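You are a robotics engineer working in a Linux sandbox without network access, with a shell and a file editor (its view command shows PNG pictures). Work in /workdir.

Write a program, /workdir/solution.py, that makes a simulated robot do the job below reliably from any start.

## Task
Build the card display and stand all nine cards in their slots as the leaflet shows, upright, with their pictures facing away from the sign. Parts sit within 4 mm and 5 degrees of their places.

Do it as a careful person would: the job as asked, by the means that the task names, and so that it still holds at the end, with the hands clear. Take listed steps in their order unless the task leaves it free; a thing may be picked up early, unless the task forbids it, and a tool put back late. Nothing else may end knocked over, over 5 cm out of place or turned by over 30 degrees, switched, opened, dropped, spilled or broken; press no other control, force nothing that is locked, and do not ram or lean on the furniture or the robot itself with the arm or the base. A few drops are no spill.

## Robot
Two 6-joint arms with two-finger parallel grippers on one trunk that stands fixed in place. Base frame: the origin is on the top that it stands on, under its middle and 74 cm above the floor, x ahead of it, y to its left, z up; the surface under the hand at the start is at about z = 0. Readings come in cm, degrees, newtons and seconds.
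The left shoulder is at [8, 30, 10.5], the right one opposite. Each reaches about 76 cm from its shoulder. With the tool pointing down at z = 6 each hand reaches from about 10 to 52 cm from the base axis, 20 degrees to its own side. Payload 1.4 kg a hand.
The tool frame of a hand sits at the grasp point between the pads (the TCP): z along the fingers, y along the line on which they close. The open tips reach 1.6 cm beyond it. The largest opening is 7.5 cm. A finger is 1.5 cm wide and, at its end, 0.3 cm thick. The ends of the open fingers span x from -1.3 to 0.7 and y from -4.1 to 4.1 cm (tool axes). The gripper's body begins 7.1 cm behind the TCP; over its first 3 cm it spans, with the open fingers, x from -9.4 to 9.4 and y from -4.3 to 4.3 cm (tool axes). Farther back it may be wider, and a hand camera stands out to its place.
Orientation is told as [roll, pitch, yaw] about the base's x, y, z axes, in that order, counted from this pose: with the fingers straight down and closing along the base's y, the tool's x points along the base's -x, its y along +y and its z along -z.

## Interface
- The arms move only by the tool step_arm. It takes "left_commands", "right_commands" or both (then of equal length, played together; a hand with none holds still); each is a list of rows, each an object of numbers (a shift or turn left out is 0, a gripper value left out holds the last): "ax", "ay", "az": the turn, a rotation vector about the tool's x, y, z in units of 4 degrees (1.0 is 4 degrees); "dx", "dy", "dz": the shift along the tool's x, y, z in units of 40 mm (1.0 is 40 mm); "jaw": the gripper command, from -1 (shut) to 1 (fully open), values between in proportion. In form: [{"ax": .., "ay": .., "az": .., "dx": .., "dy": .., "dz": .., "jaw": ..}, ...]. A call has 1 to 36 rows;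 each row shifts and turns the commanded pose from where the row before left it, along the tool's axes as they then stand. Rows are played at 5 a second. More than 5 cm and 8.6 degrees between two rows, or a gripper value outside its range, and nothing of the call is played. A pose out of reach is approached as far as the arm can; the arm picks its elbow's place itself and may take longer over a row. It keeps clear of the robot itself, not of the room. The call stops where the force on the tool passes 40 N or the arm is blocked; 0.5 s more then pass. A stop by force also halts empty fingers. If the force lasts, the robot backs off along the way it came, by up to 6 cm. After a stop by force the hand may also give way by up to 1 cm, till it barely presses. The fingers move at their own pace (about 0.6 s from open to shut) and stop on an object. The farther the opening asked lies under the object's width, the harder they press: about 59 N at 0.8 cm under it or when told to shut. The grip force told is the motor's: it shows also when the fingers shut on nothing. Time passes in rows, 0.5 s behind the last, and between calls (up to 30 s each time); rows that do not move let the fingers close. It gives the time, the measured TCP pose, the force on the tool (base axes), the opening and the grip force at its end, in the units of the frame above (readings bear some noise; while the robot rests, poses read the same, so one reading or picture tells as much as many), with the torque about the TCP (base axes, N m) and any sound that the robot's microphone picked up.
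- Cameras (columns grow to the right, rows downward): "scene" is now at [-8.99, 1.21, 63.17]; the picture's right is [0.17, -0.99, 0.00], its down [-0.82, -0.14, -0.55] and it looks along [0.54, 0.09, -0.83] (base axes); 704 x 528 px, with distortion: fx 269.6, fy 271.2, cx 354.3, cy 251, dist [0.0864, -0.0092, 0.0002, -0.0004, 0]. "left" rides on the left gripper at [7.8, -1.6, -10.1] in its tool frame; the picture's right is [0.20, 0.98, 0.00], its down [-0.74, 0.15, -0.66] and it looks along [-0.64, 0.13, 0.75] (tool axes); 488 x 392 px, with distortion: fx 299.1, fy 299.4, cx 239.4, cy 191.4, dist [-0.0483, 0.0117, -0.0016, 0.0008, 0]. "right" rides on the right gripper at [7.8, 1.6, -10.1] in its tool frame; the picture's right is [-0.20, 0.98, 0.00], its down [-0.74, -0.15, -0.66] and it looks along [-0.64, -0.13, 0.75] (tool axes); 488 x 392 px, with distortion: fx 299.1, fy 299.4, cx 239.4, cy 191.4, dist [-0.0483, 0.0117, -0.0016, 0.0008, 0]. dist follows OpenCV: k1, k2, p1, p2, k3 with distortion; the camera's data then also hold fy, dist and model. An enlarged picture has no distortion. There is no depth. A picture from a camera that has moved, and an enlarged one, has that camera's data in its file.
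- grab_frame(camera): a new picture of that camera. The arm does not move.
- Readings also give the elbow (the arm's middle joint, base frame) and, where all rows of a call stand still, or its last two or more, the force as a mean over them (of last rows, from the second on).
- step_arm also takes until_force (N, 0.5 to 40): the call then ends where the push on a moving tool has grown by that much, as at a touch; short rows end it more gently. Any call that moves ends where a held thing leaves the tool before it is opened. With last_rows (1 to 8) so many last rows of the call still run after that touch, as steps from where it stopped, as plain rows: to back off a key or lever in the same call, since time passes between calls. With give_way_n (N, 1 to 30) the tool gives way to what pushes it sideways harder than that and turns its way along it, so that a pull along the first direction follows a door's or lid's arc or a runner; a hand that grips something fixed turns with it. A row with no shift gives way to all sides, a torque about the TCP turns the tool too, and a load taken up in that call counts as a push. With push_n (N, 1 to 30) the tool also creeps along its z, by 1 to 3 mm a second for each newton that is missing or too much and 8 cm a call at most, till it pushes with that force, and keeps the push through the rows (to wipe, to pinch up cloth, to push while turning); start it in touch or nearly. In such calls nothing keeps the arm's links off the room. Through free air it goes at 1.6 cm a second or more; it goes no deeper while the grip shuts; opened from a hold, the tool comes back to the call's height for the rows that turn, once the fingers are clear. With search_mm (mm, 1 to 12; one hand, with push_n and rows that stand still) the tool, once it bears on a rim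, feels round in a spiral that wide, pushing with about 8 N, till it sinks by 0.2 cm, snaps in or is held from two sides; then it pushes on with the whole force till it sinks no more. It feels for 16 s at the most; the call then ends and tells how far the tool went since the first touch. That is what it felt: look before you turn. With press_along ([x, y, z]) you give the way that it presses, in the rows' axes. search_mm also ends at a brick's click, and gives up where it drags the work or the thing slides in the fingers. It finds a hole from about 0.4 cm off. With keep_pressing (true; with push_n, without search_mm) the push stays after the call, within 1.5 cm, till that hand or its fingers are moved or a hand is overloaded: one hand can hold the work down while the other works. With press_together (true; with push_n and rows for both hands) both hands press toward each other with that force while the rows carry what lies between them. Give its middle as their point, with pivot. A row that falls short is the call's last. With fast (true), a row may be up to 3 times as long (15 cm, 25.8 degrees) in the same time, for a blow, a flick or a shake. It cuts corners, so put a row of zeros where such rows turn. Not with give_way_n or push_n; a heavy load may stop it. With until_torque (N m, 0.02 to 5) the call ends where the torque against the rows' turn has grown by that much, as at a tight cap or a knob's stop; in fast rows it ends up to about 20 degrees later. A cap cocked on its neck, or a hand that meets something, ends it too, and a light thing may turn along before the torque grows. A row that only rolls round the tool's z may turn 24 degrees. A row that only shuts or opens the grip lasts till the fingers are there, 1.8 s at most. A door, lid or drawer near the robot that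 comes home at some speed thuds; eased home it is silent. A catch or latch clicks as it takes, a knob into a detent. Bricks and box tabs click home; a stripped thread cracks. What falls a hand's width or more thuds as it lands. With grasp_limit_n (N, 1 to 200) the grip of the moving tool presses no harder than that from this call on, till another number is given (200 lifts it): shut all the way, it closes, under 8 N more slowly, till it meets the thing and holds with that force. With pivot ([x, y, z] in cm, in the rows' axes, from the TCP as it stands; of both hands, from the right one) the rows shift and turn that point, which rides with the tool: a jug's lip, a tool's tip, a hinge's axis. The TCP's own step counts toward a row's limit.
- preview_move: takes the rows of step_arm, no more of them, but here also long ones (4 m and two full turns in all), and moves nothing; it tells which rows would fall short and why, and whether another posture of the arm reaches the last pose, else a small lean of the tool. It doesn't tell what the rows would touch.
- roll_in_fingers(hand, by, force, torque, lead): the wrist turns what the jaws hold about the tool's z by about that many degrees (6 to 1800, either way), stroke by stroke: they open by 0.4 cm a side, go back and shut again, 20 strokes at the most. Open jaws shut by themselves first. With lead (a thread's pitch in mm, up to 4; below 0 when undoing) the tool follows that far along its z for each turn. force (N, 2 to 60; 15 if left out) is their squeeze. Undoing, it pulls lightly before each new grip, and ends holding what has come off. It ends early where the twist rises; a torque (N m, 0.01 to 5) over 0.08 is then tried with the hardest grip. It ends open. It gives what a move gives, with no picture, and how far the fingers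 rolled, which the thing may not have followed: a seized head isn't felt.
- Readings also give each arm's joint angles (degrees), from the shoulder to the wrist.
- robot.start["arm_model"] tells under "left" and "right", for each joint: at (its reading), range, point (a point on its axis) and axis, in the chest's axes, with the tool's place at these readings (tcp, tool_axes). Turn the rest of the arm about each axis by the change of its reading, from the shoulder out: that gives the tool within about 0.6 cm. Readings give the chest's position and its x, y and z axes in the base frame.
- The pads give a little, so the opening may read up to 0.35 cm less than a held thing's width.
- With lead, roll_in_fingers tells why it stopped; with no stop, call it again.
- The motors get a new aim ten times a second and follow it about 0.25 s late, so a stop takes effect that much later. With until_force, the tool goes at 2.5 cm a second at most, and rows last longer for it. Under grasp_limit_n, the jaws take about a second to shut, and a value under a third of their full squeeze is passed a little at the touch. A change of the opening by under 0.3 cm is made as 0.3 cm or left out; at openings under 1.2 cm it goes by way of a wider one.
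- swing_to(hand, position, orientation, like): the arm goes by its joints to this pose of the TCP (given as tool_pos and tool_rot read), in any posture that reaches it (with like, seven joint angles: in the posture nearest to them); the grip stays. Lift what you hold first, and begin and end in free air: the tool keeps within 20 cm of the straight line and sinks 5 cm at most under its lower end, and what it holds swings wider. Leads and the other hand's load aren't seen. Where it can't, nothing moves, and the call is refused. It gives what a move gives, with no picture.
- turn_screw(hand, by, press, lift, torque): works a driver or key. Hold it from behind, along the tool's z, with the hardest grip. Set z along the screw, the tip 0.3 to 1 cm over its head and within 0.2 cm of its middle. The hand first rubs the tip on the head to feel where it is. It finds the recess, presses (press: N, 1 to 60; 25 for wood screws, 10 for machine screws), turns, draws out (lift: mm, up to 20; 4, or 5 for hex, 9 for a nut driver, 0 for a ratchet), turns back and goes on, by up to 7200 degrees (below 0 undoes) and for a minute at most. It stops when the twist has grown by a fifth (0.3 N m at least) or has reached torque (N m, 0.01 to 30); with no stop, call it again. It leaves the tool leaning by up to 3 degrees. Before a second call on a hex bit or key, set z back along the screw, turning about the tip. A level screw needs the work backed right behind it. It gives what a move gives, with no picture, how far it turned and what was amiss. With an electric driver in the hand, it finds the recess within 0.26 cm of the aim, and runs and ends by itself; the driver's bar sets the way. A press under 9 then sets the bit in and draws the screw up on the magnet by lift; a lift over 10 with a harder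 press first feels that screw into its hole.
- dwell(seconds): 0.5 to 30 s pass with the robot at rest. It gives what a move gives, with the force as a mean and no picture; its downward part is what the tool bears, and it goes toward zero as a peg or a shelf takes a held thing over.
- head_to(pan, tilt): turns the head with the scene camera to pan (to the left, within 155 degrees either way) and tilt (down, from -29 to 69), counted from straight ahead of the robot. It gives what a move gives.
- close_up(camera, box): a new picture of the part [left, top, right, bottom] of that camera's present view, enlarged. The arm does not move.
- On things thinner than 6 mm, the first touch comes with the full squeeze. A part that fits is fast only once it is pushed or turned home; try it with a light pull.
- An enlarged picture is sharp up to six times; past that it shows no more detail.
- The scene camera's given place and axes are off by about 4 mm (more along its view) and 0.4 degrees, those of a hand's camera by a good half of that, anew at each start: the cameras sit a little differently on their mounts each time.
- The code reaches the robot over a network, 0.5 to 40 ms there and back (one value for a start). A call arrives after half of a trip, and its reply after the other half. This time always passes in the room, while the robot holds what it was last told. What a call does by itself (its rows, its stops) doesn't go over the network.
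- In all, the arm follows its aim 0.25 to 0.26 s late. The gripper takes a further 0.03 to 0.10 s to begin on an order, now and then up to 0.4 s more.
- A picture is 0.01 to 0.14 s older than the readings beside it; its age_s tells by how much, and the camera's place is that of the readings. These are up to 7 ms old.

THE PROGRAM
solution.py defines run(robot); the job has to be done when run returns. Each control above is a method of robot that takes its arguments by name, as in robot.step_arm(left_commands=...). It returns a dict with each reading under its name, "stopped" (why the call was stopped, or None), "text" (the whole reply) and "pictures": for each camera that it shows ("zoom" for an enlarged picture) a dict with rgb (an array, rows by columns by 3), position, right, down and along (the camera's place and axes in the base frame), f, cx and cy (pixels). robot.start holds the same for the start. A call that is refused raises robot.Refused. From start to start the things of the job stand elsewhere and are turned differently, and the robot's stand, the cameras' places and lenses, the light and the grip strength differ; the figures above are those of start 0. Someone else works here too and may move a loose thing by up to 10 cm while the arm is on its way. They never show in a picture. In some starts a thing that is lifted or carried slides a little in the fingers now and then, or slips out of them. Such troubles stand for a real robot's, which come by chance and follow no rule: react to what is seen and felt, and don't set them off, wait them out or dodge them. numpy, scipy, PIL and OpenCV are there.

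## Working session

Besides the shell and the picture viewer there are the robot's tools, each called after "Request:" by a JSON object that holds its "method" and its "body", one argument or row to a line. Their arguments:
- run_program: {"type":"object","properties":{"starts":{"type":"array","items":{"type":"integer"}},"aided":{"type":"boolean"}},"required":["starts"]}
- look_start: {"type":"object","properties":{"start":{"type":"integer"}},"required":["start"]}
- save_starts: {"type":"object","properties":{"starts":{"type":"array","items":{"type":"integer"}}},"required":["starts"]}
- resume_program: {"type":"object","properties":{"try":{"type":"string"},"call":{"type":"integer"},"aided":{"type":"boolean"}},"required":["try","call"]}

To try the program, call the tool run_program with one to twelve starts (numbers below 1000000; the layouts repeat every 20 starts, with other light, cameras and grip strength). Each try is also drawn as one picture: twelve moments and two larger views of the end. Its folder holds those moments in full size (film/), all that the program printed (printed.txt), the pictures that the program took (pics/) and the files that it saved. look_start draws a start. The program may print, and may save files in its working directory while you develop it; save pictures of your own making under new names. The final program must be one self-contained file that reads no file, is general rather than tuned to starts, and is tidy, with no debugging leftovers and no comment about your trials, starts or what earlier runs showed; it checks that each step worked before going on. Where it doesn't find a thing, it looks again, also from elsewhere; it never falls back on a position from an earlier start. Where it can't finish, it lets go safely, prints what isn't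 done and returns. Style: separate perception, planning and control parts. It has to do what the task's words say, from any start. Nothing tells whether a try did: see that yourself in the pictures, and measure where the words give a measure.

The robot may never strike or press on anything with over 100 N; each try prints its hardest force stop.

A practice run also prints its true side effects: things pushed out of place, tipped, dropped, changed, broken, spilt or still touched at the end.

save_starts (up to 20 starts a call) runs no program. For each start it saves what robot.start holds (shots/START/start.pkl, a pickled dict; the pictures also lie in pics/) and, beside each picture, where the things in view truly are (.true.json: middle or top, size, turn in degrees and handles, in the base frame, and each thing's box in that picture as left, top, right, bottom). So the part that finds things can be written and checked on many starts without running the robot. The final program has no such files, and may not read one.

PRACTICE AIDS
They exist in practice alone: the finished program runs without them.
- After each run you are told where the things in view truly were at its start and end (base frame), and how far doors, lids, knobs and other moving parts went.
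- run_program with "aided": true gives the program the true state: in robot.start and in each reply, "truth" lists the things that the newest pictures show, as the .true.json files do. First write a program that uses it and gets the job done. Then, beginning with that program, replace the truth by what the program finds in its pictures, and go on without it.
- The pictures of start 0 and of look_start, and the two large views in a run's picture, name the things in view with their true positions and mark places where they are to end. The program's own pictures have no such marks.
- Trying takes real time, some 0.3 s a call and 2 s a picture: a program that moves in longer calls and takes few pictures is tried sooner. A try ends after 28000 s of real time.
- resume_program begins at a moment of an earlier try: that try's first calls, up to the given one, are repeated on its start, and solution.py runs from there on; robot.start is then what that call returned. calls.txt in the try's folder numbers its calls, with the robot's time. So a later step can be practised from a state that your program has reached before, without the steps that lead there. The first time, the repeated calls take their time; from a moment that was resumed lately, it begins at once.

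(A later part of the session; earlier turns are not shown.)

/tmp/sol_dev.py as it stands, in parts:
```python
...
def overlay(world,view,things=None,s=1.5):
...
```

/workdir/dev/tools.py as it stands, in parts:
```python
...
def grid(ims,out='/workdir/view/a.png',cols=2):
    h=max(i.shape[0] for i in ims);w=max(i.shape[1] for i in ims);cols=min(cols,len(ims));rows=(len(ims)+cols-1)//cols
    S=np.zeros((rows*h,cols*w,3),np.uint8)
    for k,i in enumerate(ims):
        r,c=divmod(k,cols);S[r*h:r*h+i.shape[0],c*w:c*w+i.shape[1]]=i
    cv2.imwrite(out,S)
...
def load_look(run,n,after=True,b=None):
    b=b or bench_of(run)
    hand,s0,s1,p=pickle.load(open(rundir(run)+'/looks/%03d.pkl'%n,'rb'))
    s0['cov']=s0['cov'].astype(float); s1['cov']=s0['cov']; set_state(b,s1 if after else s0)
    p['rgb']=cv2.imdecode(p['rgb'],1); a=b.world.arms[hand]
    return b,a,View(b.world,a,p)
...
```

```bash
cd /workdir; cat > dev/lg.sh <<'E'
#!/bin/bash
# lg.sh run from-pattern nlines [all]
f=$(ls -d /workdir/runs/$1* | tail -1)/log.txt
if [ -z "$4" ]; then grep -v -e '^  \[' -e 'drag' -e doubt -e checkpoint -e '^> ' -e '^ *File' -e '^    ' $f; else grep -v -e drag -e checkpoint -e '^> ' -e '^ *File' -e '^    [^d]' $f; fi | sed 's/array//g; s/np.float64//g; s/  */ /g; s/\[ /[/g; s/\(\.[0-9][0-9]\)[0-9]*/\1/g' | cut -c1-160 | awk "/$2/{p=1} p" | head -$3
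E
chmod +x dev/lg.sh; dev/lg.sh 033_start2 'placed left post' 50; echo; dev/lg.sh 033_start3 'plan middle shelf' 30 all; echo; dev/lg.sh 033_start4 'plan front shelf' 40 all
```

```text
placed left post 0.04 [-0. 0. 0.] [-0. 0. 0.]
plan sign -3.99 [('right', ([-3. , 0. , 3.7]), ([-0.59, -0. , -0.81])), ('left', ([3. , 0. , 2.2]), ([-0.1 , 0. , 0.99])), ('right', ([-3. , 0. , 2.2]), ([0.59,
 approach right sign way 20 moved [0. -0.01 -0. ] match 0.73
 closed 2.18 of 2.2
 in hand sign 0.76 [-0.37 0.02 0.03] [-0.24 -0.15 -0.67]
 in hand sign 0.65 [0.61 0.01 -0.29] [-0.01 -3.7 -0.1 ]
 approach left sign way 20 moved [0.53 -0.03 0.03] match 0.93
 closed 2.16 of 2.2
 in hand sign 0.85 [-0.01 0.04 0.07] [0.67 -0.76 0.06]
 in hand sign 0.90 [-0.02 -0. 0.11] [-0.06 1.23 -0.02]
 approach right sign way 20 moved [-0.24 0. 0.44] match 0.82
 closed 2.16 of 2.2
 in hand sign 0.72 [0.13 0.02 -0.23] [-0.73 0.38 0.24]
 in hand sign 0.61 [-0.01 -0.01 0. ] [0.05 0.02 0.04]
 lined up sign 0 True [-0.07 -0.06 2.91] [-0.1 0.1 -0.1]
 enter 0 [-0.01 -0.08 2.02] [-0.1 0.1 -0.2] [-0.47 -0.5 ]
 enter 4 [-0.72 -0.03 0.65] [1.1 3.1 -0.6] [-1.4 -2.31]
 home 5 [-0.24 -0.31 -0.05] [0.6 2.3 -0.6] [0.29 -0.39]
 in hand sign 0.64 [0. -0. 0.01] [0.02 0.01 0.03]
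 seen [-0.14 -0.31 0.07] [0.6 1.7 -0.6] [0.33 -0.19]
placed sign 0.56 [0. -0. -0.22] [0.4 0.4 -0.3]
plan yellow card -0.75 [('right', ([1.2, 0. , 7.3]), ([0.41, 0. , -0.91]))]
 approach right yellow card way 20 moved [-0.02 -0.02 0.02] match 0.89
 closed 0.14 of 0.24
 in hand yellow card 0.85 [-0.04 0.02 -0.03] [0.02 -0.65 0.26]
 in hand yellow card 0.73 [0.08 -0. 0.19] [0.01 -1.46 0.09]
 lined up yellow card 0 True [-0.04 0.04 1.76] [0.7 -0.4 0. ]
 enter 0 [-0.07 -0.1 0.32] [0.9 -0. -0.2] [-0.88 -0.88]
 home 5 [-0.27 -0.02 -0.21] [1.2 0.5 -0.1] [-0.18 -0.23]
 in hand yellow card 0.74 [0.01 0. -0.02] [0. 0.12 -0.01]
 seen [-0.11 0.03 -0.07] [1.2 0.3 -0. ] [-0.05 -0.08]
placed yellow card 0.11 [-0. 0. -0.01] [-0.3 -0.1 -0. ]
plan blue card -1.13 [('right', ([0. , 0. , 7.3]), ([0.21, 0. , -0.98]))]
TROUBLE Trouble the right arm finds no way
plan blue card -1.13 [('right', ([0. , 0. , 7.3]), ([0.21, 0. , -0.98]))]
TROUBLE Trouble the right arm finds no way
plan blue card -1.13 [('right', ([0. , 0. , 7.3]), ([0.21, 0. , -0.98]))]
TROUBLE Trouble the right arm finds no way
plan blue card -1.13 [('right', ([0. , 0. , 7.3]), ([0.21, 0. , -0.98]))]
Traceback (most recent call last):
<run_path>.Trouble: the right arm finds no way

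cpu 78.00 undone ['red card', 'blue card', 'green card', 'pink card', 'purple card', 'orange card', 'teal card', 'black card']

plan middle shelf -3.06 [('right', ([-3.5 , 0. , 2.25]), ([0.67, 0. , -0.74]))]
 [229] look right z1.0 base 9/0.44X green tray 407/0.89
 doubt 0.23
 approach right shelf way 20 moved [-0. -0.01 0.02] match 0.86
 closed 3.57 of 3.6
 [240] look right z1.0 green tray 106/0.97 shelf 125/0.75X
 in hand shelf 0.0 [-0. -0. 0.] [-0. -0. 0.]
 [241] look right z1.0 green tray 105/0.96 shelf 123/0.71X
 in hand shelf 0.0 [-0. -0. 0.] [-0. -0. 0.]
TROUBLE Astray the shelf is not where it should be
plan middle shelf -0.41 [('right', ([-3.49, 0. , 2.09]), ([0.69, -0. , -0.73]))]
 [245] look right z1.0 base 67/0.83 white tray 57/0.74 green tray 28/0.96 shelf 128/0.69X
 in hand shelf 0.0 [-0. 0. -0.] [-0. 0. 0.]
 [246] look right z1.0 base 67/0.84 white tray 57/0.71 green tray 28/0.95 shelf 128/0.66X
 in hand shelf 0.0 [-0. -0. -0.] [0. 0. -0.]
TROUBLE Astray the shelf is not where it should be
plan middle shelf -0.41 [('right', ([-3.49, 0. , 2.09]), ([0.69, -0. , -0.73]))]
 [250] look right z1.0 base 68/0.84 white tray 57/0.73 green tray 28/0.92 shelf 128/0.69X
 in hand shelf 0.0 [0. 0. 0.] [0. -0. -0.]
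 [251] look right z1.0 base 67/0.85 white tray 57/0.74 green tray 28/0.93 shelf 129/0.70X
 in hand shelf 0.0 [-0. -0. -0.] [-0. -0. 0.]
TROUBLE Astray the shelf is not where it should be
plan middle shelf -0.41 [('right', ([-3.49, 0. , 2.09]), ([0.69, -0. , -0.73]))]
 [255] look right z1.0 base 68/0.84 white tray 56/0.72 green tray 29/0.96 shelf 131/0.70X
 in hand shelf 0.0 [0. -0. -0.] [-0. -0. -0.]
 [256] look right z1.0 base 68/0.84 white tray 56/0.73 green tray 29/0.96 shelf 128/0.69X
 in hand shelf 0.0 [0. -0. 0.] [-0. -0. -0.]
Traceback (most recent call last):
<run_path>.Astray: the shelf is not where it should be


plan front shelf -1.76 [('right', ([-3.5 , 0. , 2.25]), ([0.41, 0. , -0.91]))]
 [238] look right z1.0 green tray 475/0.12X
TROUBLE Astray the shelf is not where it should be
 [242] look right z1.0 base 47/0.16X green tray 500/0.10X
 [244] look right z1.0 base 15/1.00 green tray 395/0.63
 [246] look right z1.0 base 182/0.91 green tray 475/0.75
plan front shelf -1.76 [('right', ([-3.5 , 0. , 2.25]), ([0.41, 0. , -0.91]))]
 [248] look right z1.0 green tray 496/0.14X
TROUBLE Astray the shelf is not where it should be
 [252] look right z1.0 green tray 591/0.76
plan front shelf -1.76 [('right', ([-3.5 , 0. , 2.25]), ([0.41, 0. , -0.91]))]
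 [254] look right z1.0 green tray 465/0.09X
TROUBLE Astray the shelf is not where it should be
 [258] look right z1.0 base 84/0.09X green tray 468/0.12X
 [260] look right z1.0 base 48/0.76 green tray 493/0.63
plan front shelf -1.66 [('right', ([-3.5 , 0. , 2.25]), ([0.59, 0. , -0.81]))]
 [262] look right z1.0 base 9/0.00X green tray 492/0.83
 doubt 0.26
 approach right shelf way 20 moved [-0.02 -0.01 0.01] match 0.72
Traceback (most recent call last):
<run_path>.Trouble: something is in the way at the shelf

cpu 37.36 undone ['front shelf', 'middle shelf', 'back shelf', 'left post', 'right post', 'sign', 'red card', 'blue card', 'yellow card', 'green card', 'pink ca
```

```bash
cd /workdir/dev; python3 - <<'E'
from tools import *
ims=[]
for run,n in (('033_start3',240),('033_start3',245),('033_start4',238),('033_start4',252),('033_start4',254),('033_start4',262)):
    b,a,v=load_look(run,n); im=overlay(b.world,v,s=1.0); cv2.putText(im,run[-1]+' %d'%n,(4,16),0,.55,(0,255,255),2); ims.append(im); print(n,a.joints)
grid(ims,cols=3)
E
```

```text
240 [-10.92  65.88  30.13  54.86  53.64 -52.76]
245 [  3.39  -0.63 106.07  43.56  55.9  -38.73]
238 [ -4.63  53.6   25.86  68.79  74.13 -47.27]
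252 [ 14.04  13.11  68.99  58.83 102.13  36.16]
254 [ -4.03  55.21  23.74  68.    73.65 -47.3 ]
262 [ -8.74  36.59  64.29  48.32  63.58 -49.08]
```

View /workdir/view/a.png

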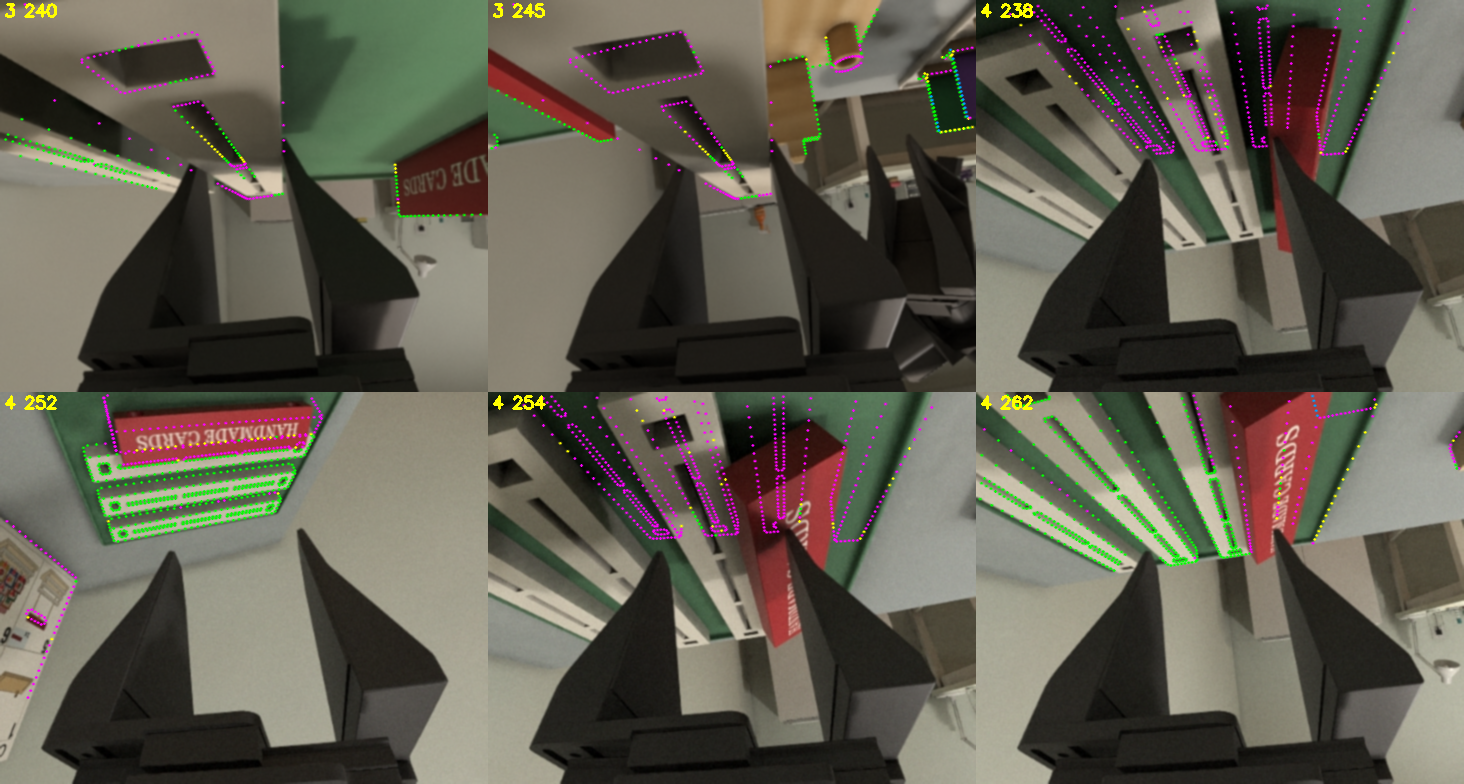

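```bash
cd /workdir && wc -l src/* dev/*.py | tail -60
```

```text
    22 src/00_head.py
    65 src/10_geometry.py
   283 src/20_kit.py
   141 src/30_kinematics.py
   594 src/40_perception.py
   477 src/50_planning.py
   127 src/55_sliding.py
   174 src/60_control.py
   188 src/70_task.py
   250 src/75_hands.py
   105 src/80_job.py
     7 dev/build.py
    37 dev/dims.py
     8 dev/ed.py
    30 dev/fr.py
    37 dev/kin.py
    32 dev/lay.py
     4 dev/pl.py
     6 dev/pl2.py
    21 dev/rect.py
    13 dev/sheet.py
     6 dev/show.py
    25 dev/t1.py
     6 dev/t10.py
     9 dev/t11.py
    16 dev/t12.py
     8 dev/t13.py
    12 dev/t14.py
    11 dev/t15.py
    12 dev/t16.py
    12 dev/t17.py
     9 dev/t18.py
    15 dev/t19.py
    20 dev/t2.py
    16 dev/t20.py
    19 dev/t21.py
    22 dev/t3.py
    33 dev/t4.py
     9 dev/t5.py
     9 dev/t6.py
    11 dev/t7.py
    29 dev/t8.py
     7 dev/t9.py
    52 dev/tools.py
    67 dev/vis0.py
    12 dev/x_a.py
   100 dev/x_common.py
    22 dev/x_drag.py
    14 dev/x_leaf.py
    28 dev/x_meas.py
    25 dev/x_meas2.py
    13 dev/x_push.py
    37 dev/x_servo.py
    29 dev/x_servo2.py
    30 dev/x_servo3.py
    20 dev/x_survey.py
  3386 total
```

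```bash
cd /workdir && cat src/00_head.py src/10_geometry.py src/20_kit.py src/30_kinematics.py
```

```text
"""Build the card display and stand the nine cards in it.

The program has these parts, in this order:
  geometry    rigid motions
  kit         the shapes of the parts, and the leaflet's plan
  kinematics  the arms and the room that they take
  perception  a filter that fits the shapes to the edges in the hand cameras' pictures,
              and so learns both where the parts are and how the arms' readings err
  planning    grasps, viewpoints and paths that keep clear of everything
  control     joint moves that make up for the joints' friction
  task        the steps of the leaflet, each checked before the next

Lengths are in cm. Joint angles are in degrees, other angles in radians.
"""
import itertools

import cv2
import numpy as np
from scipy import ndimage
from scipy.spatial import ConvexHull
from scipy.spatial.transform import Rotation


# ======================================================================================
# Geometry
# ======================================================================================

DEG = np.pi / 180
X, Y, Z = np.eye(3)


def unit(v):
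    return v / np.maximum(np.linalg.norm(v, axis=-1, keepdims=True), 1e-12)


def pose(position=(0, 0, 0), turn=(0, 0, 0)):
    """The 4x4 pose with this position and rotation vector; either may be a stack."""
    position, turn = np.broadcast_arrays(np.asarray(position, float), np.asarray(turn, float))
    result = np.zeros(position.shape[:-1] + (4, 4))
    rotations = Rotation.from_rotvec(turn.reshape(-1, 3).copy()).as_matrix()
    result[..., :3, :3] = rotations.reshape(turn.shape + (3,))
    result[..., :3, 3] = position
    result[..., 3, 3] = 1
    return result


def from_axes(x, y, z, position):
    columns = np.stack(np.broadcast_arrays(x, y, z, position), -1)
    result = np.zeros(columns.shape[:-2] + (4, 4))
    result[..., :3, :] = columns
    result[..., 3, 3] = 1
    return result


def inverse(p):
    return np.linalg.inv(p)


def transform(p, points):
    """Points (n, 3) moved by a pose or by each of a stack of poses."""
    return points @ np.swapaxes(p[..., :3, :3], -1, -2) + p[..., None, :3, 3]


def turn_of(p):
    return Rotation.from_matrix(p[..., :3, :3]).as_rotvec()


def yaw_of(p):
    return np.arctan2(p[1, 0], p[0, 0])


def shifted(p, shift):
    """The pose moved along the world's axes."""
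    return pose(shift) @ p


def adjoint(p):
    """Takes a twist (turn, shift) from the frame of p to the frame that p is given in."""
    result = np.zeros((6, 6))
    result[:3, :3] = result[3:, 3:] = p[:3, :3]
    result[3:, :3] = np.cross(p[:3, 3], p[:3, :3].T).T
    return result


def line(a, b, count):
    return np.linspace(np.asarray(a, float), np.asarray(b, float), count)


# ======================================================================================
# The kit
# ======================================================================================
# Every part's frame is at the middle of its underside, x across the display, y towards its
# back, z up. Pictures and lettering face -y.

COLOURS = {"wood": (215, 175, 120), "cream": (205, 198, 180), "sign": (165, 45, 45), "mat": (70, 110, 70),
           "tray": (200, 195, 185), "paper": (205, 198, 185), "ink": (125, 60, 55),
           "red": (150, 30, 35), "blue": (50, 75, 140), "yellow": (190, 155, 45),
           "green": (35, 100, 55), "pink": (205, 130, 140), "purple": (80, 45, 110), "orange": (200, 100, 30),
           "teal": (30, 110, 110), "black": (30, 28, 28)}
PAINTS = list(COLOURS)


def frame_points(half):
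    """Points along the edges of a box."""
    grid = np.array(list(itertools.product(*(np.linspace(-h, h, 2 + int(h / 0.9)) for h in half))))
    return grid[np.isclose(np.abs(grid), half).sum(1) >= 2]


class Shape:
    """Boxes that hide and obstruct, edges to fit to pictures, coloured spots to search for, and grips."""

    def __init__(self, paint, symmetry=1, weight=0.0, middle=(0, 0, 0)):
        self.paint, self.weight, self.middle = paint, weight, np.array(middle, float)
        self.grips, self.widths, self.long_axis = np.zeros((0, 4, 4)), np.zeros(0), X
        self.turns = pose(turn=np.outer(np.arange(symmetry) * 2 * np.pi / symmetry, Z))
        self.boxes, self.halves, self.edges, self.tubes, self.spots = [], [], [], [], []

    def block(self, low, high, frame=np.eye(4)):
        self.boxes.append(frame @ pose(np.add(low, high) / 2))
        self.halves.append(np.subtract(high, low) / 2)

    def holds(self, points, closing, thickness):
        """Tool poses that pinch the part at these points, leaning every way in its plane."""
        leans = np.arange(0, 360, 6)[:, None] * DEG
        first = Z if abs(closing[2]) < 0.5 else Y
        z = np.sin(leans) * np.cross(closing, first) - np.cos(leans) * first
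        flips = (1, -1) if len(self.turns) <= 2 else (1,)
        grips = np.concatenate([from_axes(np.cross(flip * closing, z), flip * closing, z, point)
                                for point in np.array(points, float) for flip in flips])
        self.grips = np.concatenate([self.grips, grips])
        self.widths = np.r_[self.widths, np.full(len(grips), thickness)]

    def edge(self, a, b, face, other_face, paint=None, hole=False, weight=1.0):
        self.edges.append(np.r_[a, b, face, other_face, PAINTS.index(paint or self.paint), hole, weight])

    def prism(self, outline, depth, paint=None):
        """The edges of an outline, anticlockwise about depth, that is drawn out along depth."""
        outline, depth = np.array(outline, float), np.array(depth, float)
        along = unit(np.roll(outline, -1, 0) - outline)
        axis = unit(depth)
        faces = np.cross(along, axis)
        for k, (a, b) in enumerate(zip(outline, np.roll(outline, -1, 0))):
            for offset, cap in ((0, -axis), (depth, axis)):
                self.edge(a + offset, b + offset, cap, faces[k], paint)
            if np.cross(along[k - 1], along[k]) @ axis > 0.05:
                self.edge(a, a + depth, faces[k - 1], faces[k], paint)

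    def cuboid(self, low, high, paint=None):
        (x0, y0, z0), (x1, y1, z1) = low, high
        self.block(low, high)
        self.prism([(x0, y0, z0), (x1, y0, z0), (x1, y1, z0), (x0, y1, z0)], (0, 0, z1 - z0), paint)

    def dish(self, low, high, rim):
        (x0, y0), (x1, y1) = low, high
        self.block((x0, y0, 0), (x1, y1, TRAY_FLOOR))
        for a, b in (((x0, y0), (x0 + 0.4, y1)), ((x1 - 0.4, y0), (x1, y1)),
                     ((x0, y0), (x1, y0 + 0.4)), ((x0, y1 - 0.4), (x1, y1))):
            self.block((*a, 0), (*b, rim))

    def hole(self, x, y, z, length, width):
        corners = np.array([(-1, -1), (1, -1), (1, 1), (-1, 1)]) * (length / 2, width / 2) + (x, y)
        for a, b in zip(corners, np.roll(corners, -1, 0)):
            self.edge((*a, z), (*b, z), Z, np.cross(Z, unit(np.r_[b - a, 0])), hole=True)

    def drawing(self, outline, face, paint):
        """An outline on a face, with this paint on its left as it is seen."""
        for a, b in zip(outline, np.roll(outline, -1, 0)):
            self.edge(0.96 * a + 0.04 * b, 0.04 * a + 0.96 * b, face, np.cross(unit(b - a), face), paint, hole=2)

    def cylinder(self, x, y, bottom, top, radius, rim=True):
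        self.block((x - radius * 0.85, y - radius * 0.85, bottom), (x + radius * 0.85, y + radius * 0.85, top))
        self.tubes.append((x, y, bottom, top, radius, radius))
        if rim:
            self.ring(x, y, top, radius, Z)

    def ring(self, x, y, z, radius, face):
        angles = np.linspace(0, 2 * np.pi, 17)
        spokes = np.c_[np.cos(angles), np.sin(angles), 0 * angles] * radius * 1.013
        for a, b in zip(spokes, spokes[1:]):
            self.edge(a + (x, y, z), b + (x, y, z), face, unit(a + b), weight=0.5)

    def patch(self, a, b, count, paint=None, weight=1.0):
        """Spots that have this paint or, with a weight below zero, any other."""
        self.spots += [np.r_[p, PAINTS.index(paint or self.paint), weight] for p in line(a, b, count)]

    def surround(self, x, y, z, weight):
        corners = [(-x, -y, z), (x, -y, z), (x, y, z), (-x, y, z), (-x, -y, z)]
        for a, b in zip(corners, corners[1:]):
            self.patch(a, b, 6, weight=-weight)

    def done(self):
        self.boxes, self.halves = np.array(self.boxes), np.array(self.halves)
        self.skin = np.concatenate([transform(box, frame_points(half)) for box, half in zip(self.boxes, self.halves)])
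        self.skin = self.skin[np.unique(np.floor(self.skin / 1.3), axis=0, return_index=True)[1]]
        self.edges = np.array(self.edges).reshape(-1, 15)
        self.spots = np.array(self.spots).reshape(-1, 5)
        return self


BASE_TOP, SLOT_FLOOR, SLOT_X, SLOT_Y = 2.0, 0.6, 12.0, -1.72
SOCKET_X, SOCKET_Y, SOCKET_TOP, SOCKET_FLOOR = 8.5, 7.6, 5.0, 2.0
STEP_RUN, STEP_TOPS, TAB_HEIGHT, TAB_TIP = 4.5, (3.3, 6.3, 9.3), 1.5, 0.6
SHELF_HEIGHT, CARD_PITCH, CARD_DEPTH = 1.6, 7.3, 1.2
POST_LENGTH, POST_TIP, SIGN_DEPTH = 20.0, 1.0, 2.5
CARD_WIDTH, CARD_THICKNESS, CARD_HEIGHT = 6.4, 0.24, 8.5
TRAY_FLOOR = 0.5


def base_shape():
    shape = Shape("wood")
    shape.cuboid((-14, -10, 0), (14, 10, BASE_TOP))
    for side in (-1, 1):
        shape.hole(side * SLOT_X, SLOT_Y, BASE_TOP, 0.96, 13.56)
        shape.cylinder(side * SOCKET_X, SOCKET_Y, BASE_TOP, SOCKET_TOP, 1.2)
    for y in (-9, -3, 3, 9):
        shape.patch((-13, y, BASE_TOP), (13, y, BASE_TOP), 8)
    shape.surround(16.5, 12.5, BASE_TOP, 0.8)
    return shape.done()


def side_shape():
    shape = Shape("wood", 1, 0.55, (0, 1.4, 3.9))
    outline = [(6.55, 0), (6.75, 0.2), (6.75, STEP_TOPS[2])]
    for step in (2, 1, 0):
        y, z = (step - 1) * STEP_RUN, STEP_TOPS[step]
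        shape.block((-0.45, y - STEP_RUN / 2, 0), (0.45, y + STEP_RUN / 2, z))
        shape.block((-0.45, y - 0.7, z), (0.45, y + 0.7, z + TAB_HEIGHT))
        shape.block((-0.25, y - 0.45, z + TAB_HEIGHT), (0.25, y + 0.45, z + TAB_HEIGHT + TAB_TIP))
        outline += [(y + 0.7, z), (y + 0.7, z + TAB_HEIGHT), (y - 0.7, z + TAB_HEIGHT), (y - 0.7, z),
                    (y - STEP_RUN / 2, z), (y - STEP_RUN / 2, STEP_TOPS[step - 1] if step else 0.2)]
        shape.patch((0, y - 1.5, z), (0, y + 1.5, z), 3)
    shape.prism([(-0.45, y, z) for y, z in outline + [(-6.55, 0)]], (0.9, 0, 0))
    lengths = np.array([edge[3:6] - edge[:3] for edge in shape.edges])
    under_tip = np.array([np.isclose(edge[2], np.add(STEP_TOPS, TAB_HEIGHT)).any() for edge in shape.edges])
    for edge, faint in zip(shape.edges, under_tip & (lengths[:, 2] == 0)):
        edge[14] = 0.0 if faint else 1.0
    shape.holds([(0, y, z) for y, z in ((-5.5, 2.6), (-3.5, 2.6), (-1, 5.3), (1, 5.3), (3.5, 5), (5.5, 5), (3.5, 8.3),
                                        (5.5, 8.3), (0, 1.2), (5.5, 1.2))], X, 0.9)
    return shape.done()


def shelf_shape():
    shape = Shape("cream", 2, 0.9, (0, 0, 0.8))
    shape.cuboid((-13.5, -1.8, 0), (13.5, 1.8, SHELF_HEIGHT))
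    for x in (-SLOT_X, SLOT_X):
        shape.hole(x, 0, SHELF_HEIGHT, 1.05, 1.55)
    for x in (-CARD_PITCH, 0, CARD_PITCH):
        shape.hole(x, 0, SHELF_HEIGHT, 6.6, 0.55)
    for y in (-1.2, 1.2):
        shape.patch((-13, y, SHELF_HEIGHT), (13, y, SHELF_HEIGHT), 12)
    shape.holds(list(itertools.product((-12.5, -10, -7, -3.5, 0), [0], (0.8, 1.5, 1.95, 2.25))), Y, 3.6)
    return shape.done()


def post_shape():
    shape = Shape("wood", 24, 0.14, (0, 0, 10))
    shape.cylinder(0, 0, 0, POST_LENGTH - POST_TIP, 0.6, rim=False)
    shape.block((-0.4, -0.4, POST_LENGTH - POST_TIP), (0.4, 0.4, POST_LENGTH))
    shape.tubes.append((0, 0, POST_LENGTH - POST_TIP, POST_LENGTH, 0.6, 0.3))
    shape.ring(0, 0, POST_LENGTH, 0.3, Z)
    shape.patch((0, 0, 4), (0, 0, 19), 8)
    shape.holds([(0, 0, z) for z in (3, 6, 9, 12, 15, 17.5)], Y, 1.2)
    return shape.done()


def sign_shape():
    shape = Shape("sign", 1, 1.2, (0, 0, 2.25))
    shape.cuboid((-10.5, -1.1, 0), (10.5, 1.1, 4.5))
    for y in (-0.6, 0.6):
        shape.patch((-10, y, 4.5), (10, y, 4.5), 12)
    shape.holds(list(itertools.product((-9, -6, -3, 0, 3, 6, 9), [0], (2.2, 3.7))), Y, 2.2)
    return shape.done()


def card_shape(paint):
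    shape = Shape(paint, 1, 0.09, (0, 0, CARD_HEIGHT / 2))
    x, y = CARD_WIDTH / 2, CARD_THICKNESS / 2
    shape.cuboid((-x, -y, 0), (x, y, CARD_HEIGHT))
    shape.drawing(np.array([(-2.32, -y, 2.6), (-2.32, -y, 7.6), (2.32, -y, 7.6), (2.32, -y, 2.6)]), -Y, paint)
    shape.patch((-2.8, 0, 8.1), (2.8, 0, 8.1), 5)
    for side in (-2.8, 2.8):
        shape.patch((side, 0, 5), (side, 0, 7), 2)
    shape.holds(list(itertools.product((-2.4, -1.2, 0, 1.2, 2.4), [0], (7.3, 8.3)))
                + list(itertools.product((-2.4, 2.4), [0], (1, 3.5, 5.7))), Y, CARD_THICKNESS)
    return shape.done()


# Where the white tray's holders are.
CARD_HOLDERS = [(0, y) for y in (-5.4, 0, 5.4, 10.8)] + [(-8.82, y) for y in (-8.1, -2.7, 2.7, 8.1, 13.5)]
PACKED_CARDS = ["pink", "red", "teal", "yellow", "green", "purple", "blue", "orange", "black"]
SIDE_HOLDERS = [(6.6, -3.5), (10.6, -3.5)]
POST_HOLDERS = [(6.14, 14.3), (10.36, 9.71)]
CARD_HOLDER_FLOOR, HOLDER_TOP, POST_HOLDER_TOP = 0.7, 1.75, 3.45

# Where the parts lie on the green tray.
SHELF_PLACES, SIGN_PLACE = (-6.6, 0, 6.6), -12.6

# The leaflet: the rows from the front, each from the left as seen from the front.
LEAFLET = [["red", "blue", "yellow"], ["green", "pink", "purple"], ["orange", "teal", "black"]]


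def white_tray_shape():
    shape = Shape("tray")
    shape.dish((-13.4, -12.8), (13.6, 18.1), 1.5)
    for x, y in CARD_HOLDERS:
        shape.cuboid((x - 3.7, y - 0.75, TRAY_FLOOR), (x + 3.7, y + 0.75, HOLDER_TOP), "wood")
    for x, y in SIDE_HOLDERS:
        shape.block((x - 1.0, y - 5.0, TRAY_FLOOR), (x + 1.0, y + 5.0, HOLDER_TOP))
    for x, y in POST_HOLDERS:
        shape.block((x - 1.1, y - 1.1, TRAY_FLOOR), (x + 1.1, y + 1.1, POST_HOLDER_TOP))
    return shape.done()


def green_tray_shape():
    shape = Shape("mat")
    shape.dish((-15.4, -16.1), (15.4, 10.6), 1.2)
    for y in (-15, -9.9, -3.3, 3.3, 9.4):
        shape.patch((-14, y, TRAY_FLOOR), (14, y, TRAY_FLOOR), 8)
    return shape.done()


def leaflet_shape():
    """The leaflet is only in the way; it is known by the red signs and wooden bases drawn on it."""
    shape = Shape("paper")
    lean = pose(turn=-30 * DEG * X)
    shape.block((-21, 0, 0), (21, 0.1, 29.7), lean)
    shape.block((-21, 1, 0), (21, 20, 0.2))
    shape.block((-6, 10, 0), (6, 17, 14))
    shape.prism(transform(lean, np.array([(-21, 0, 0), (-21, 0, 29.7), (21, 0, 29.7), (21, 0, 0)])), 0.1 * lean[:3, 1])
    for paint, x, z, half in (("ink", -14.4, 9.1, 2.2), ("ink", 5.7, 10.15, 2.2), ("ink", 15.2, 8.7, 3.0),
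                              ("wood", -15.3, 18.4, 3.0), ("wood", 5, 3.7, 2.5), ("wood", 15.2, 3.5, 3.5)):
        for rise, weight in ((0, 1.0), (3.0 if z > 5 else -2.6, -0.8)):
            shape.patch(*transform(lean, np.array([(x - half, 0, z + rise), (x + half, 0, z + rise)])), 4, paint, weight)
    for paint, outline in (("ink", [(-17.1, 8.75), (-11.8, 8.35), (-11.7, 9.55), (-17.0, 9.95)]),
                           ("ink", [(2.85, 9.75), (8.5, 9.3), (8.6, 10.65), (2.9, 11.1)]),
                           ("wood", [(10.65, 3.2), (19.7, 3.2), (19.7, 9.45), (10.65, 9.45)])):
        shape.drawing(transform(lean, np.array([(x, 0, z) for x, z in outline])), -lean[:3, 1], paint)
    return shape.done()


# How far a part may be off, in degrees about and cm along its axes, and still find its way in.
LEEWAY = {"side": (2.0, 2.0, 1.6, 0.2, 0.2, 0.35), "shelf": (3.0, 1.4, 1.2, 0.25, 0.25, 0.35),
          "post": (1.8, 1.8, 90, 0.2, 0.2, 0.35), "sign": (2.5, 1.6, 1.6, 0.25, 0.25, 0.35),
          "card": (3.0, 3.0, 2.5, 0.1, 0.14, 0.35)}


class Place:
    """Where a part belongs on the base, how deep it goes in, and at which points it meets which other places' parts."""

    def __init__(self, name, kind, position, depth, ends, supports=(None, None)):
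        self.name, self.kind, self.local, self.depth = name, kind, pose(position), depth
        self.tolerances = np.multiply(LEEWAY[kind.split()[-1]], [DEG, DEG, DEG, 1, 1, 1])
        self.ends, self.supports = np.array([np.negative(ends), ends], float), supports
        self.part = None
        self.grab = {"shelf": 0.9, "sign": 0.9}.get(kind, 0.4)      # a part that has sunk this far has found its way


def leaflet_steps():
    """The places of the leaflet's steps, in its order."""
    sides = [Place(f"{name} side", "side", (sign * SLOT_X, SLOT_Y, SLOT_FLOOR), BASE_TOP - SLOT_FLOOR, 6.5 * Y)
             for name, sign in (("left", -1), ("right", 1))]
    shelves = [Place(f"{name} shelf", "shelf", (0, SLOT_Y + (row - 1) * STEP_RUN, SLOT_FLOOR + STEP_TOPS[row]),
                     TAB_HEIGHT + TAB_TIP, SLOT_X * X, sides) for row, name in enumerate(("front", "middle", "back"))]
    posts = [Place(f"{name} post", "post", (sign * SOCKET_X, SOCKET_Y, SOCKET_FLOOR), SOCKET_TOP - SOCKET_FLOOR, 0 * X)
             for name, sign in (("left", -1), ("right", 1))]
    header = [Place("sign", "sign", (0, SOCKET_Y, SOCKET_FLOOR + POST_LENGTH - SIGN_DEPTH), SIGN_DEPTH, SOCKET_X * X, posts)]
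    rows = [[Place(f"{paint} card", f"{paint} card", shelf.local[:3, 3] + ((column - 1) * CARD_PITCH, 0, SHELF_HEIGHT - CARD_DEPTH),
                   CARD_DEPTH, CARD_WIDTH / 2 * X, (shelf, shelf)) for column, paint in enumerate(paints)]
            for shelf, paints in zip(shelves, LEAFLET)]
    return [sides] + [[shelf] for shelf in shelves] + [posts, header] + rows

# ======================================================================================
# Kinematics
# ======================================================================================

TOOL_DOWN = np.diag([-1.0, 1.0, -1.0])
MOVING_JOINTS = [0, 1, 3, 4, 5, 6]
SQUARE = np.array([0.0, 0.0, 90.0, 0.0, 90.0, 0.0])   # upper arm upright, tool level
ELBOW_BACK = -32.0                                    # the elbow stays about over its mount
SWEEP = (-40.0, 105.0)                                # the arms turn only over the table in front
OPEN = 7.5


def read_pose(position, angles):
    result = pose(position)
    result[:3, :3] = Rotation.from_euler("xyz", angles, degrees=True).as_matrix() @ TOOL_DOWN
    return result


def pose_angles(p):
    return Rotation.from_matrix(p[:3, :3] @ TOOL_DOWN).as_euler("xyz", degrees=True)


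class Chain:
    """An arm as its motors see it. All methods take stacks."""

    def __init__(self, start, hand):
        model, chest = start["arm_model"][hand], np.array(start["chest position"])
        at = np.array(model["at"])[MOVING_JOINTS]
        self.low, self.high = np.array(model["range"])[MOVING_JOINTS].T
        self.low[1] = ELBOW_BACK
        self.low[0], self.high[0] = sorted(np.multiply(SWEEP, -1 if hand == "left" else 1))
        moved, points, axes = np.eye(4), [], []
        for point, axis, change in zip(np.array(model["point"])[MOVING_JOINTS] + chest,
                                       unit(np.array(model["axis"])[MOVING_JOINTS]), SQUARE - at):
            points.append(transform(moved, point[None])[0])
            axes.append(moved[:3, :3] @ axis)
            moved = moved @ pose(point) @ pose(turn=axis * change * DEG) @ pose(-point)
        tcp = transform(moved, (model["tcp"] + chest)[None])[0]
        wrist = np.array([points[4][0], points[4][1], points[5][2]])
        self.signs = np.sign([axes[0][2], axes[1][1], axes[2][1], axes[3][1], axes[4][2], axes[5][0]])
        self.foot = np.array([points[0][0], points[0][1], points[1][2]])
        self.shoulder = points[1][0] - points[0][0]
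        self.upper_arm = points[2][2] - points[1][2]
        ahead, _, up = points[3] - points[2]
        self.forearm, self.forearm_rise = np.hypot(ahead, up), np.arctan2(up, ahead)
        self.wrist_link = wrist[0] - points[3][0]
        self.tool_ahead, self.tool_below = tcp[0] - wrist[0], wrist[2] - tcp[2]

    def links(self, joints):
        """Frames of the shoulder, elbow, wrist and tool, and the joints' points and axes."""
        a = np.moveaxis((np.asarray(joints, float) - SQUARE) * self.signs * DEG, -1, 0)[..., None]
        out, side = np.cos(a[0]) * X + np.sin(a[0]) * Y, np.cos(a[0]) * Y - np.sin(a[0]) * X
        pitches = np.cumsum(a[1:4], 0)
        ahead, up = np.cos(pitches) * out - np.sin(pitches) * Z, np.sin(pitches) * out + np.cos(pitches) * Z
        shoulder = self.foot + self.shoulder * out
        elbow = shoulder + self.upper_arm * up[0]
        pitch = elbow + self.forearm * (np.cos(self.forearm_rise) * ahead[1] + np.sin(self.forearm_rise) * up[1])
        wrist = pitch + self.wrist_link * ahead[2]
        z = np.cos(a[4]) * ahead[2] + np.sin(a[4]) * side
        x = -np.cos(a[5]) * up[2] - np.sin(a[5]) * np.cross(z, up[2])
        frames = [from_axes(ahead[k], side, up[k], origin) for k, origin in enumerate((shoulder, elbow, pitch))]
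        frames.append(from_axes(x, np.cross(z, x), z, wrist + self.tool_ahead * z + self.tool_below * x))
        points = np.stack(np.broadcast_arrays(self.foot, shoulder, elbow, pitch, wrist, wrist), -2)
        axes = np.stack(np.broadcast_arrays(Z, side, side, side, up[2], z), -2) * self.signs[:, None]
        return frames, points, axes

    def tool(self, joints):
        return self.links(joints)[0][-1]

    def solve(self, tool):
        """Joint angles for a tool pose, elbow up; NaN where it is out of reach."""
        x, z = tool[..., :3, 0], tool[..., :3, 2]
        wrist = tool[..., :3, 3] - self.tool_ahead * z - self.tool_below * x - self.foot
        out = unit(wrist * [1, 1, 0])
        side = np.cross(Z, out)
        sideways = np.sum(z * side, -1)
        ahead = unit(z - sideways[..., None] * side)
        up = np.cross(ahead, side)
        pitch = np.arctan2(-ahead[..., 2], np.sum(ahead * out, -1))
        roll = np.arctan2(-np.sum(x * np.cross(z, up), -1), -np.sum(x * up, -1))
        reach = wrist - self.wrist_link * ahead
        r, h = np.sum(reach * out, -1) - self.shoulder, reach[..., 2]
        cosine = (r * r + h * h - self.upper_arm ** 2 - self.forearm ** 2) / (2 * self.upper_arm * self.forearm)
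        bend = np.arccos(np.where(np.abs(cosine) < 1, cosine, np.nan))
        lean = np.arctan2(r, h) - np.arctan2(self.forearm * np.sin(bend), self.upper_arm + self.forearm * cosine)
        elbow = bend + self.forearm_rise - np.pi / 2
        angles = [np.arctan2(out[..., 1], out[..., 0]), lean, elbow, pitch - lean - elbow,
                  np.arcsin(np.clip(sideways, -1, 1)), roll]
        return np.stack(angles, -1) / DEG * self.signs + SQUARE

    def slack(self, joints):
        """Degrees left to the nearest joint limit, or to a stretched elbow."""
        stretched = SQUARE[2] - 90 + self.forearm_rise / DEG + 10
        room = np.minimum(joints - self.low, self.high - joints).min(-1)
        return np.nan_to_num(np.minimum(room, joints[..., 2] - stretched), nan=-90)

    def rates(self, joints):
        """The tool's (turn, shift) in the world for one degree of each joint."""
        frames, points, axes = self.links(joints)
        shifts = np.cross(axes, frames[-1][..., None, :3, 3] - points)
        return np.swapaxes(np.concatenate([axes, shifts], -1), -1, -2) * DEG


def balls(a, b, count, radius):
    return np.c_[line(a, b, count), np.full(count, radius)]


FINGER_TIP, FINGER_ROOT = 1.6, -6.6
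FINGER_OUTLINE = [(FINGER_TIP, 0.7, -0.7), (0.0, 0.8, -1.8), (-2.0, 0.9, -3.5), (-4.0, 1.0, -5.6),
                  (-5.4, 1.1, -7.8), (FINGER_ROOT, 1.2, -9.4)]       # z, and x of both edges


def finger_thickness(z):
    return np.interp(z, [FINGER_ROOT, FINGER_TIP], [2.4, 0.3])


def finger_balls(opening):
    rows = []
    heights, fronts, backs = np.array(FINGER_OUTLINE[::-1]).T
    for z in (1.4, 0.7, 0.0, -0.9, -1.9, -3.0, -4.3, -5.8):
        radius = finger_thickness(z) / 2 + 0.05
        front, back = np.interp(z, heights, fronts) - radius, np.interp(z, heights, backs) + radius
        for y in (-opening / 2 - radius, opening / 2 + radius):
            rows.append(balls((front, y, z), (back, y, z), 2 + int((front - back) / 1.9), radius))
    for y in (-opening / 2 - 0.9, opening / 2 + 0.9):
        rows.append(balls((-8.8, y, -7.4), (-7.0, y, -7.6), 2, 1.1))
    return np.vstack(rows)


def link_balls(camera_side):
    """Balls that cover the upper arm, the forearm, the wrist and the gripper's body."""
    camera = (8.8, 1.9 * camera_side, -11.2)
    gripper = [balls((0.2, y, -8.1), (-8.5, y, -8.1), 6, 1.2) for y in (-3.2, 0, 3.2)]
    gripper += [balls((-4.4, 0, -11.5), (-4.4, 0, -18), 3, 3.3), balls((-8.3, 0, -10.6), (-8.3, 0, -10.6), 1, 2.0),
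                balls((0, 0.5 * camera_side, -12.5), camera, 5, 0.8), balls(camera, camera, 1, 1.8)]
    return [balls((0, 0, 5), (0, 0, 26.4), 6, 4.2),
            np.vstack([balls((0, 0, 0), (1, 0, 4), 2, 5.0), balls((6, 0, 6), (24.5, 0, 6), 6, 3.9)]),
            np.vstack([balls((0, 0, 0), (2, 0, 3), 2, 4.3), balls((7, 0, 5.5), (7, 0, 7.5), 2, 4.2)]),
            np.vstack(gripper)]
```

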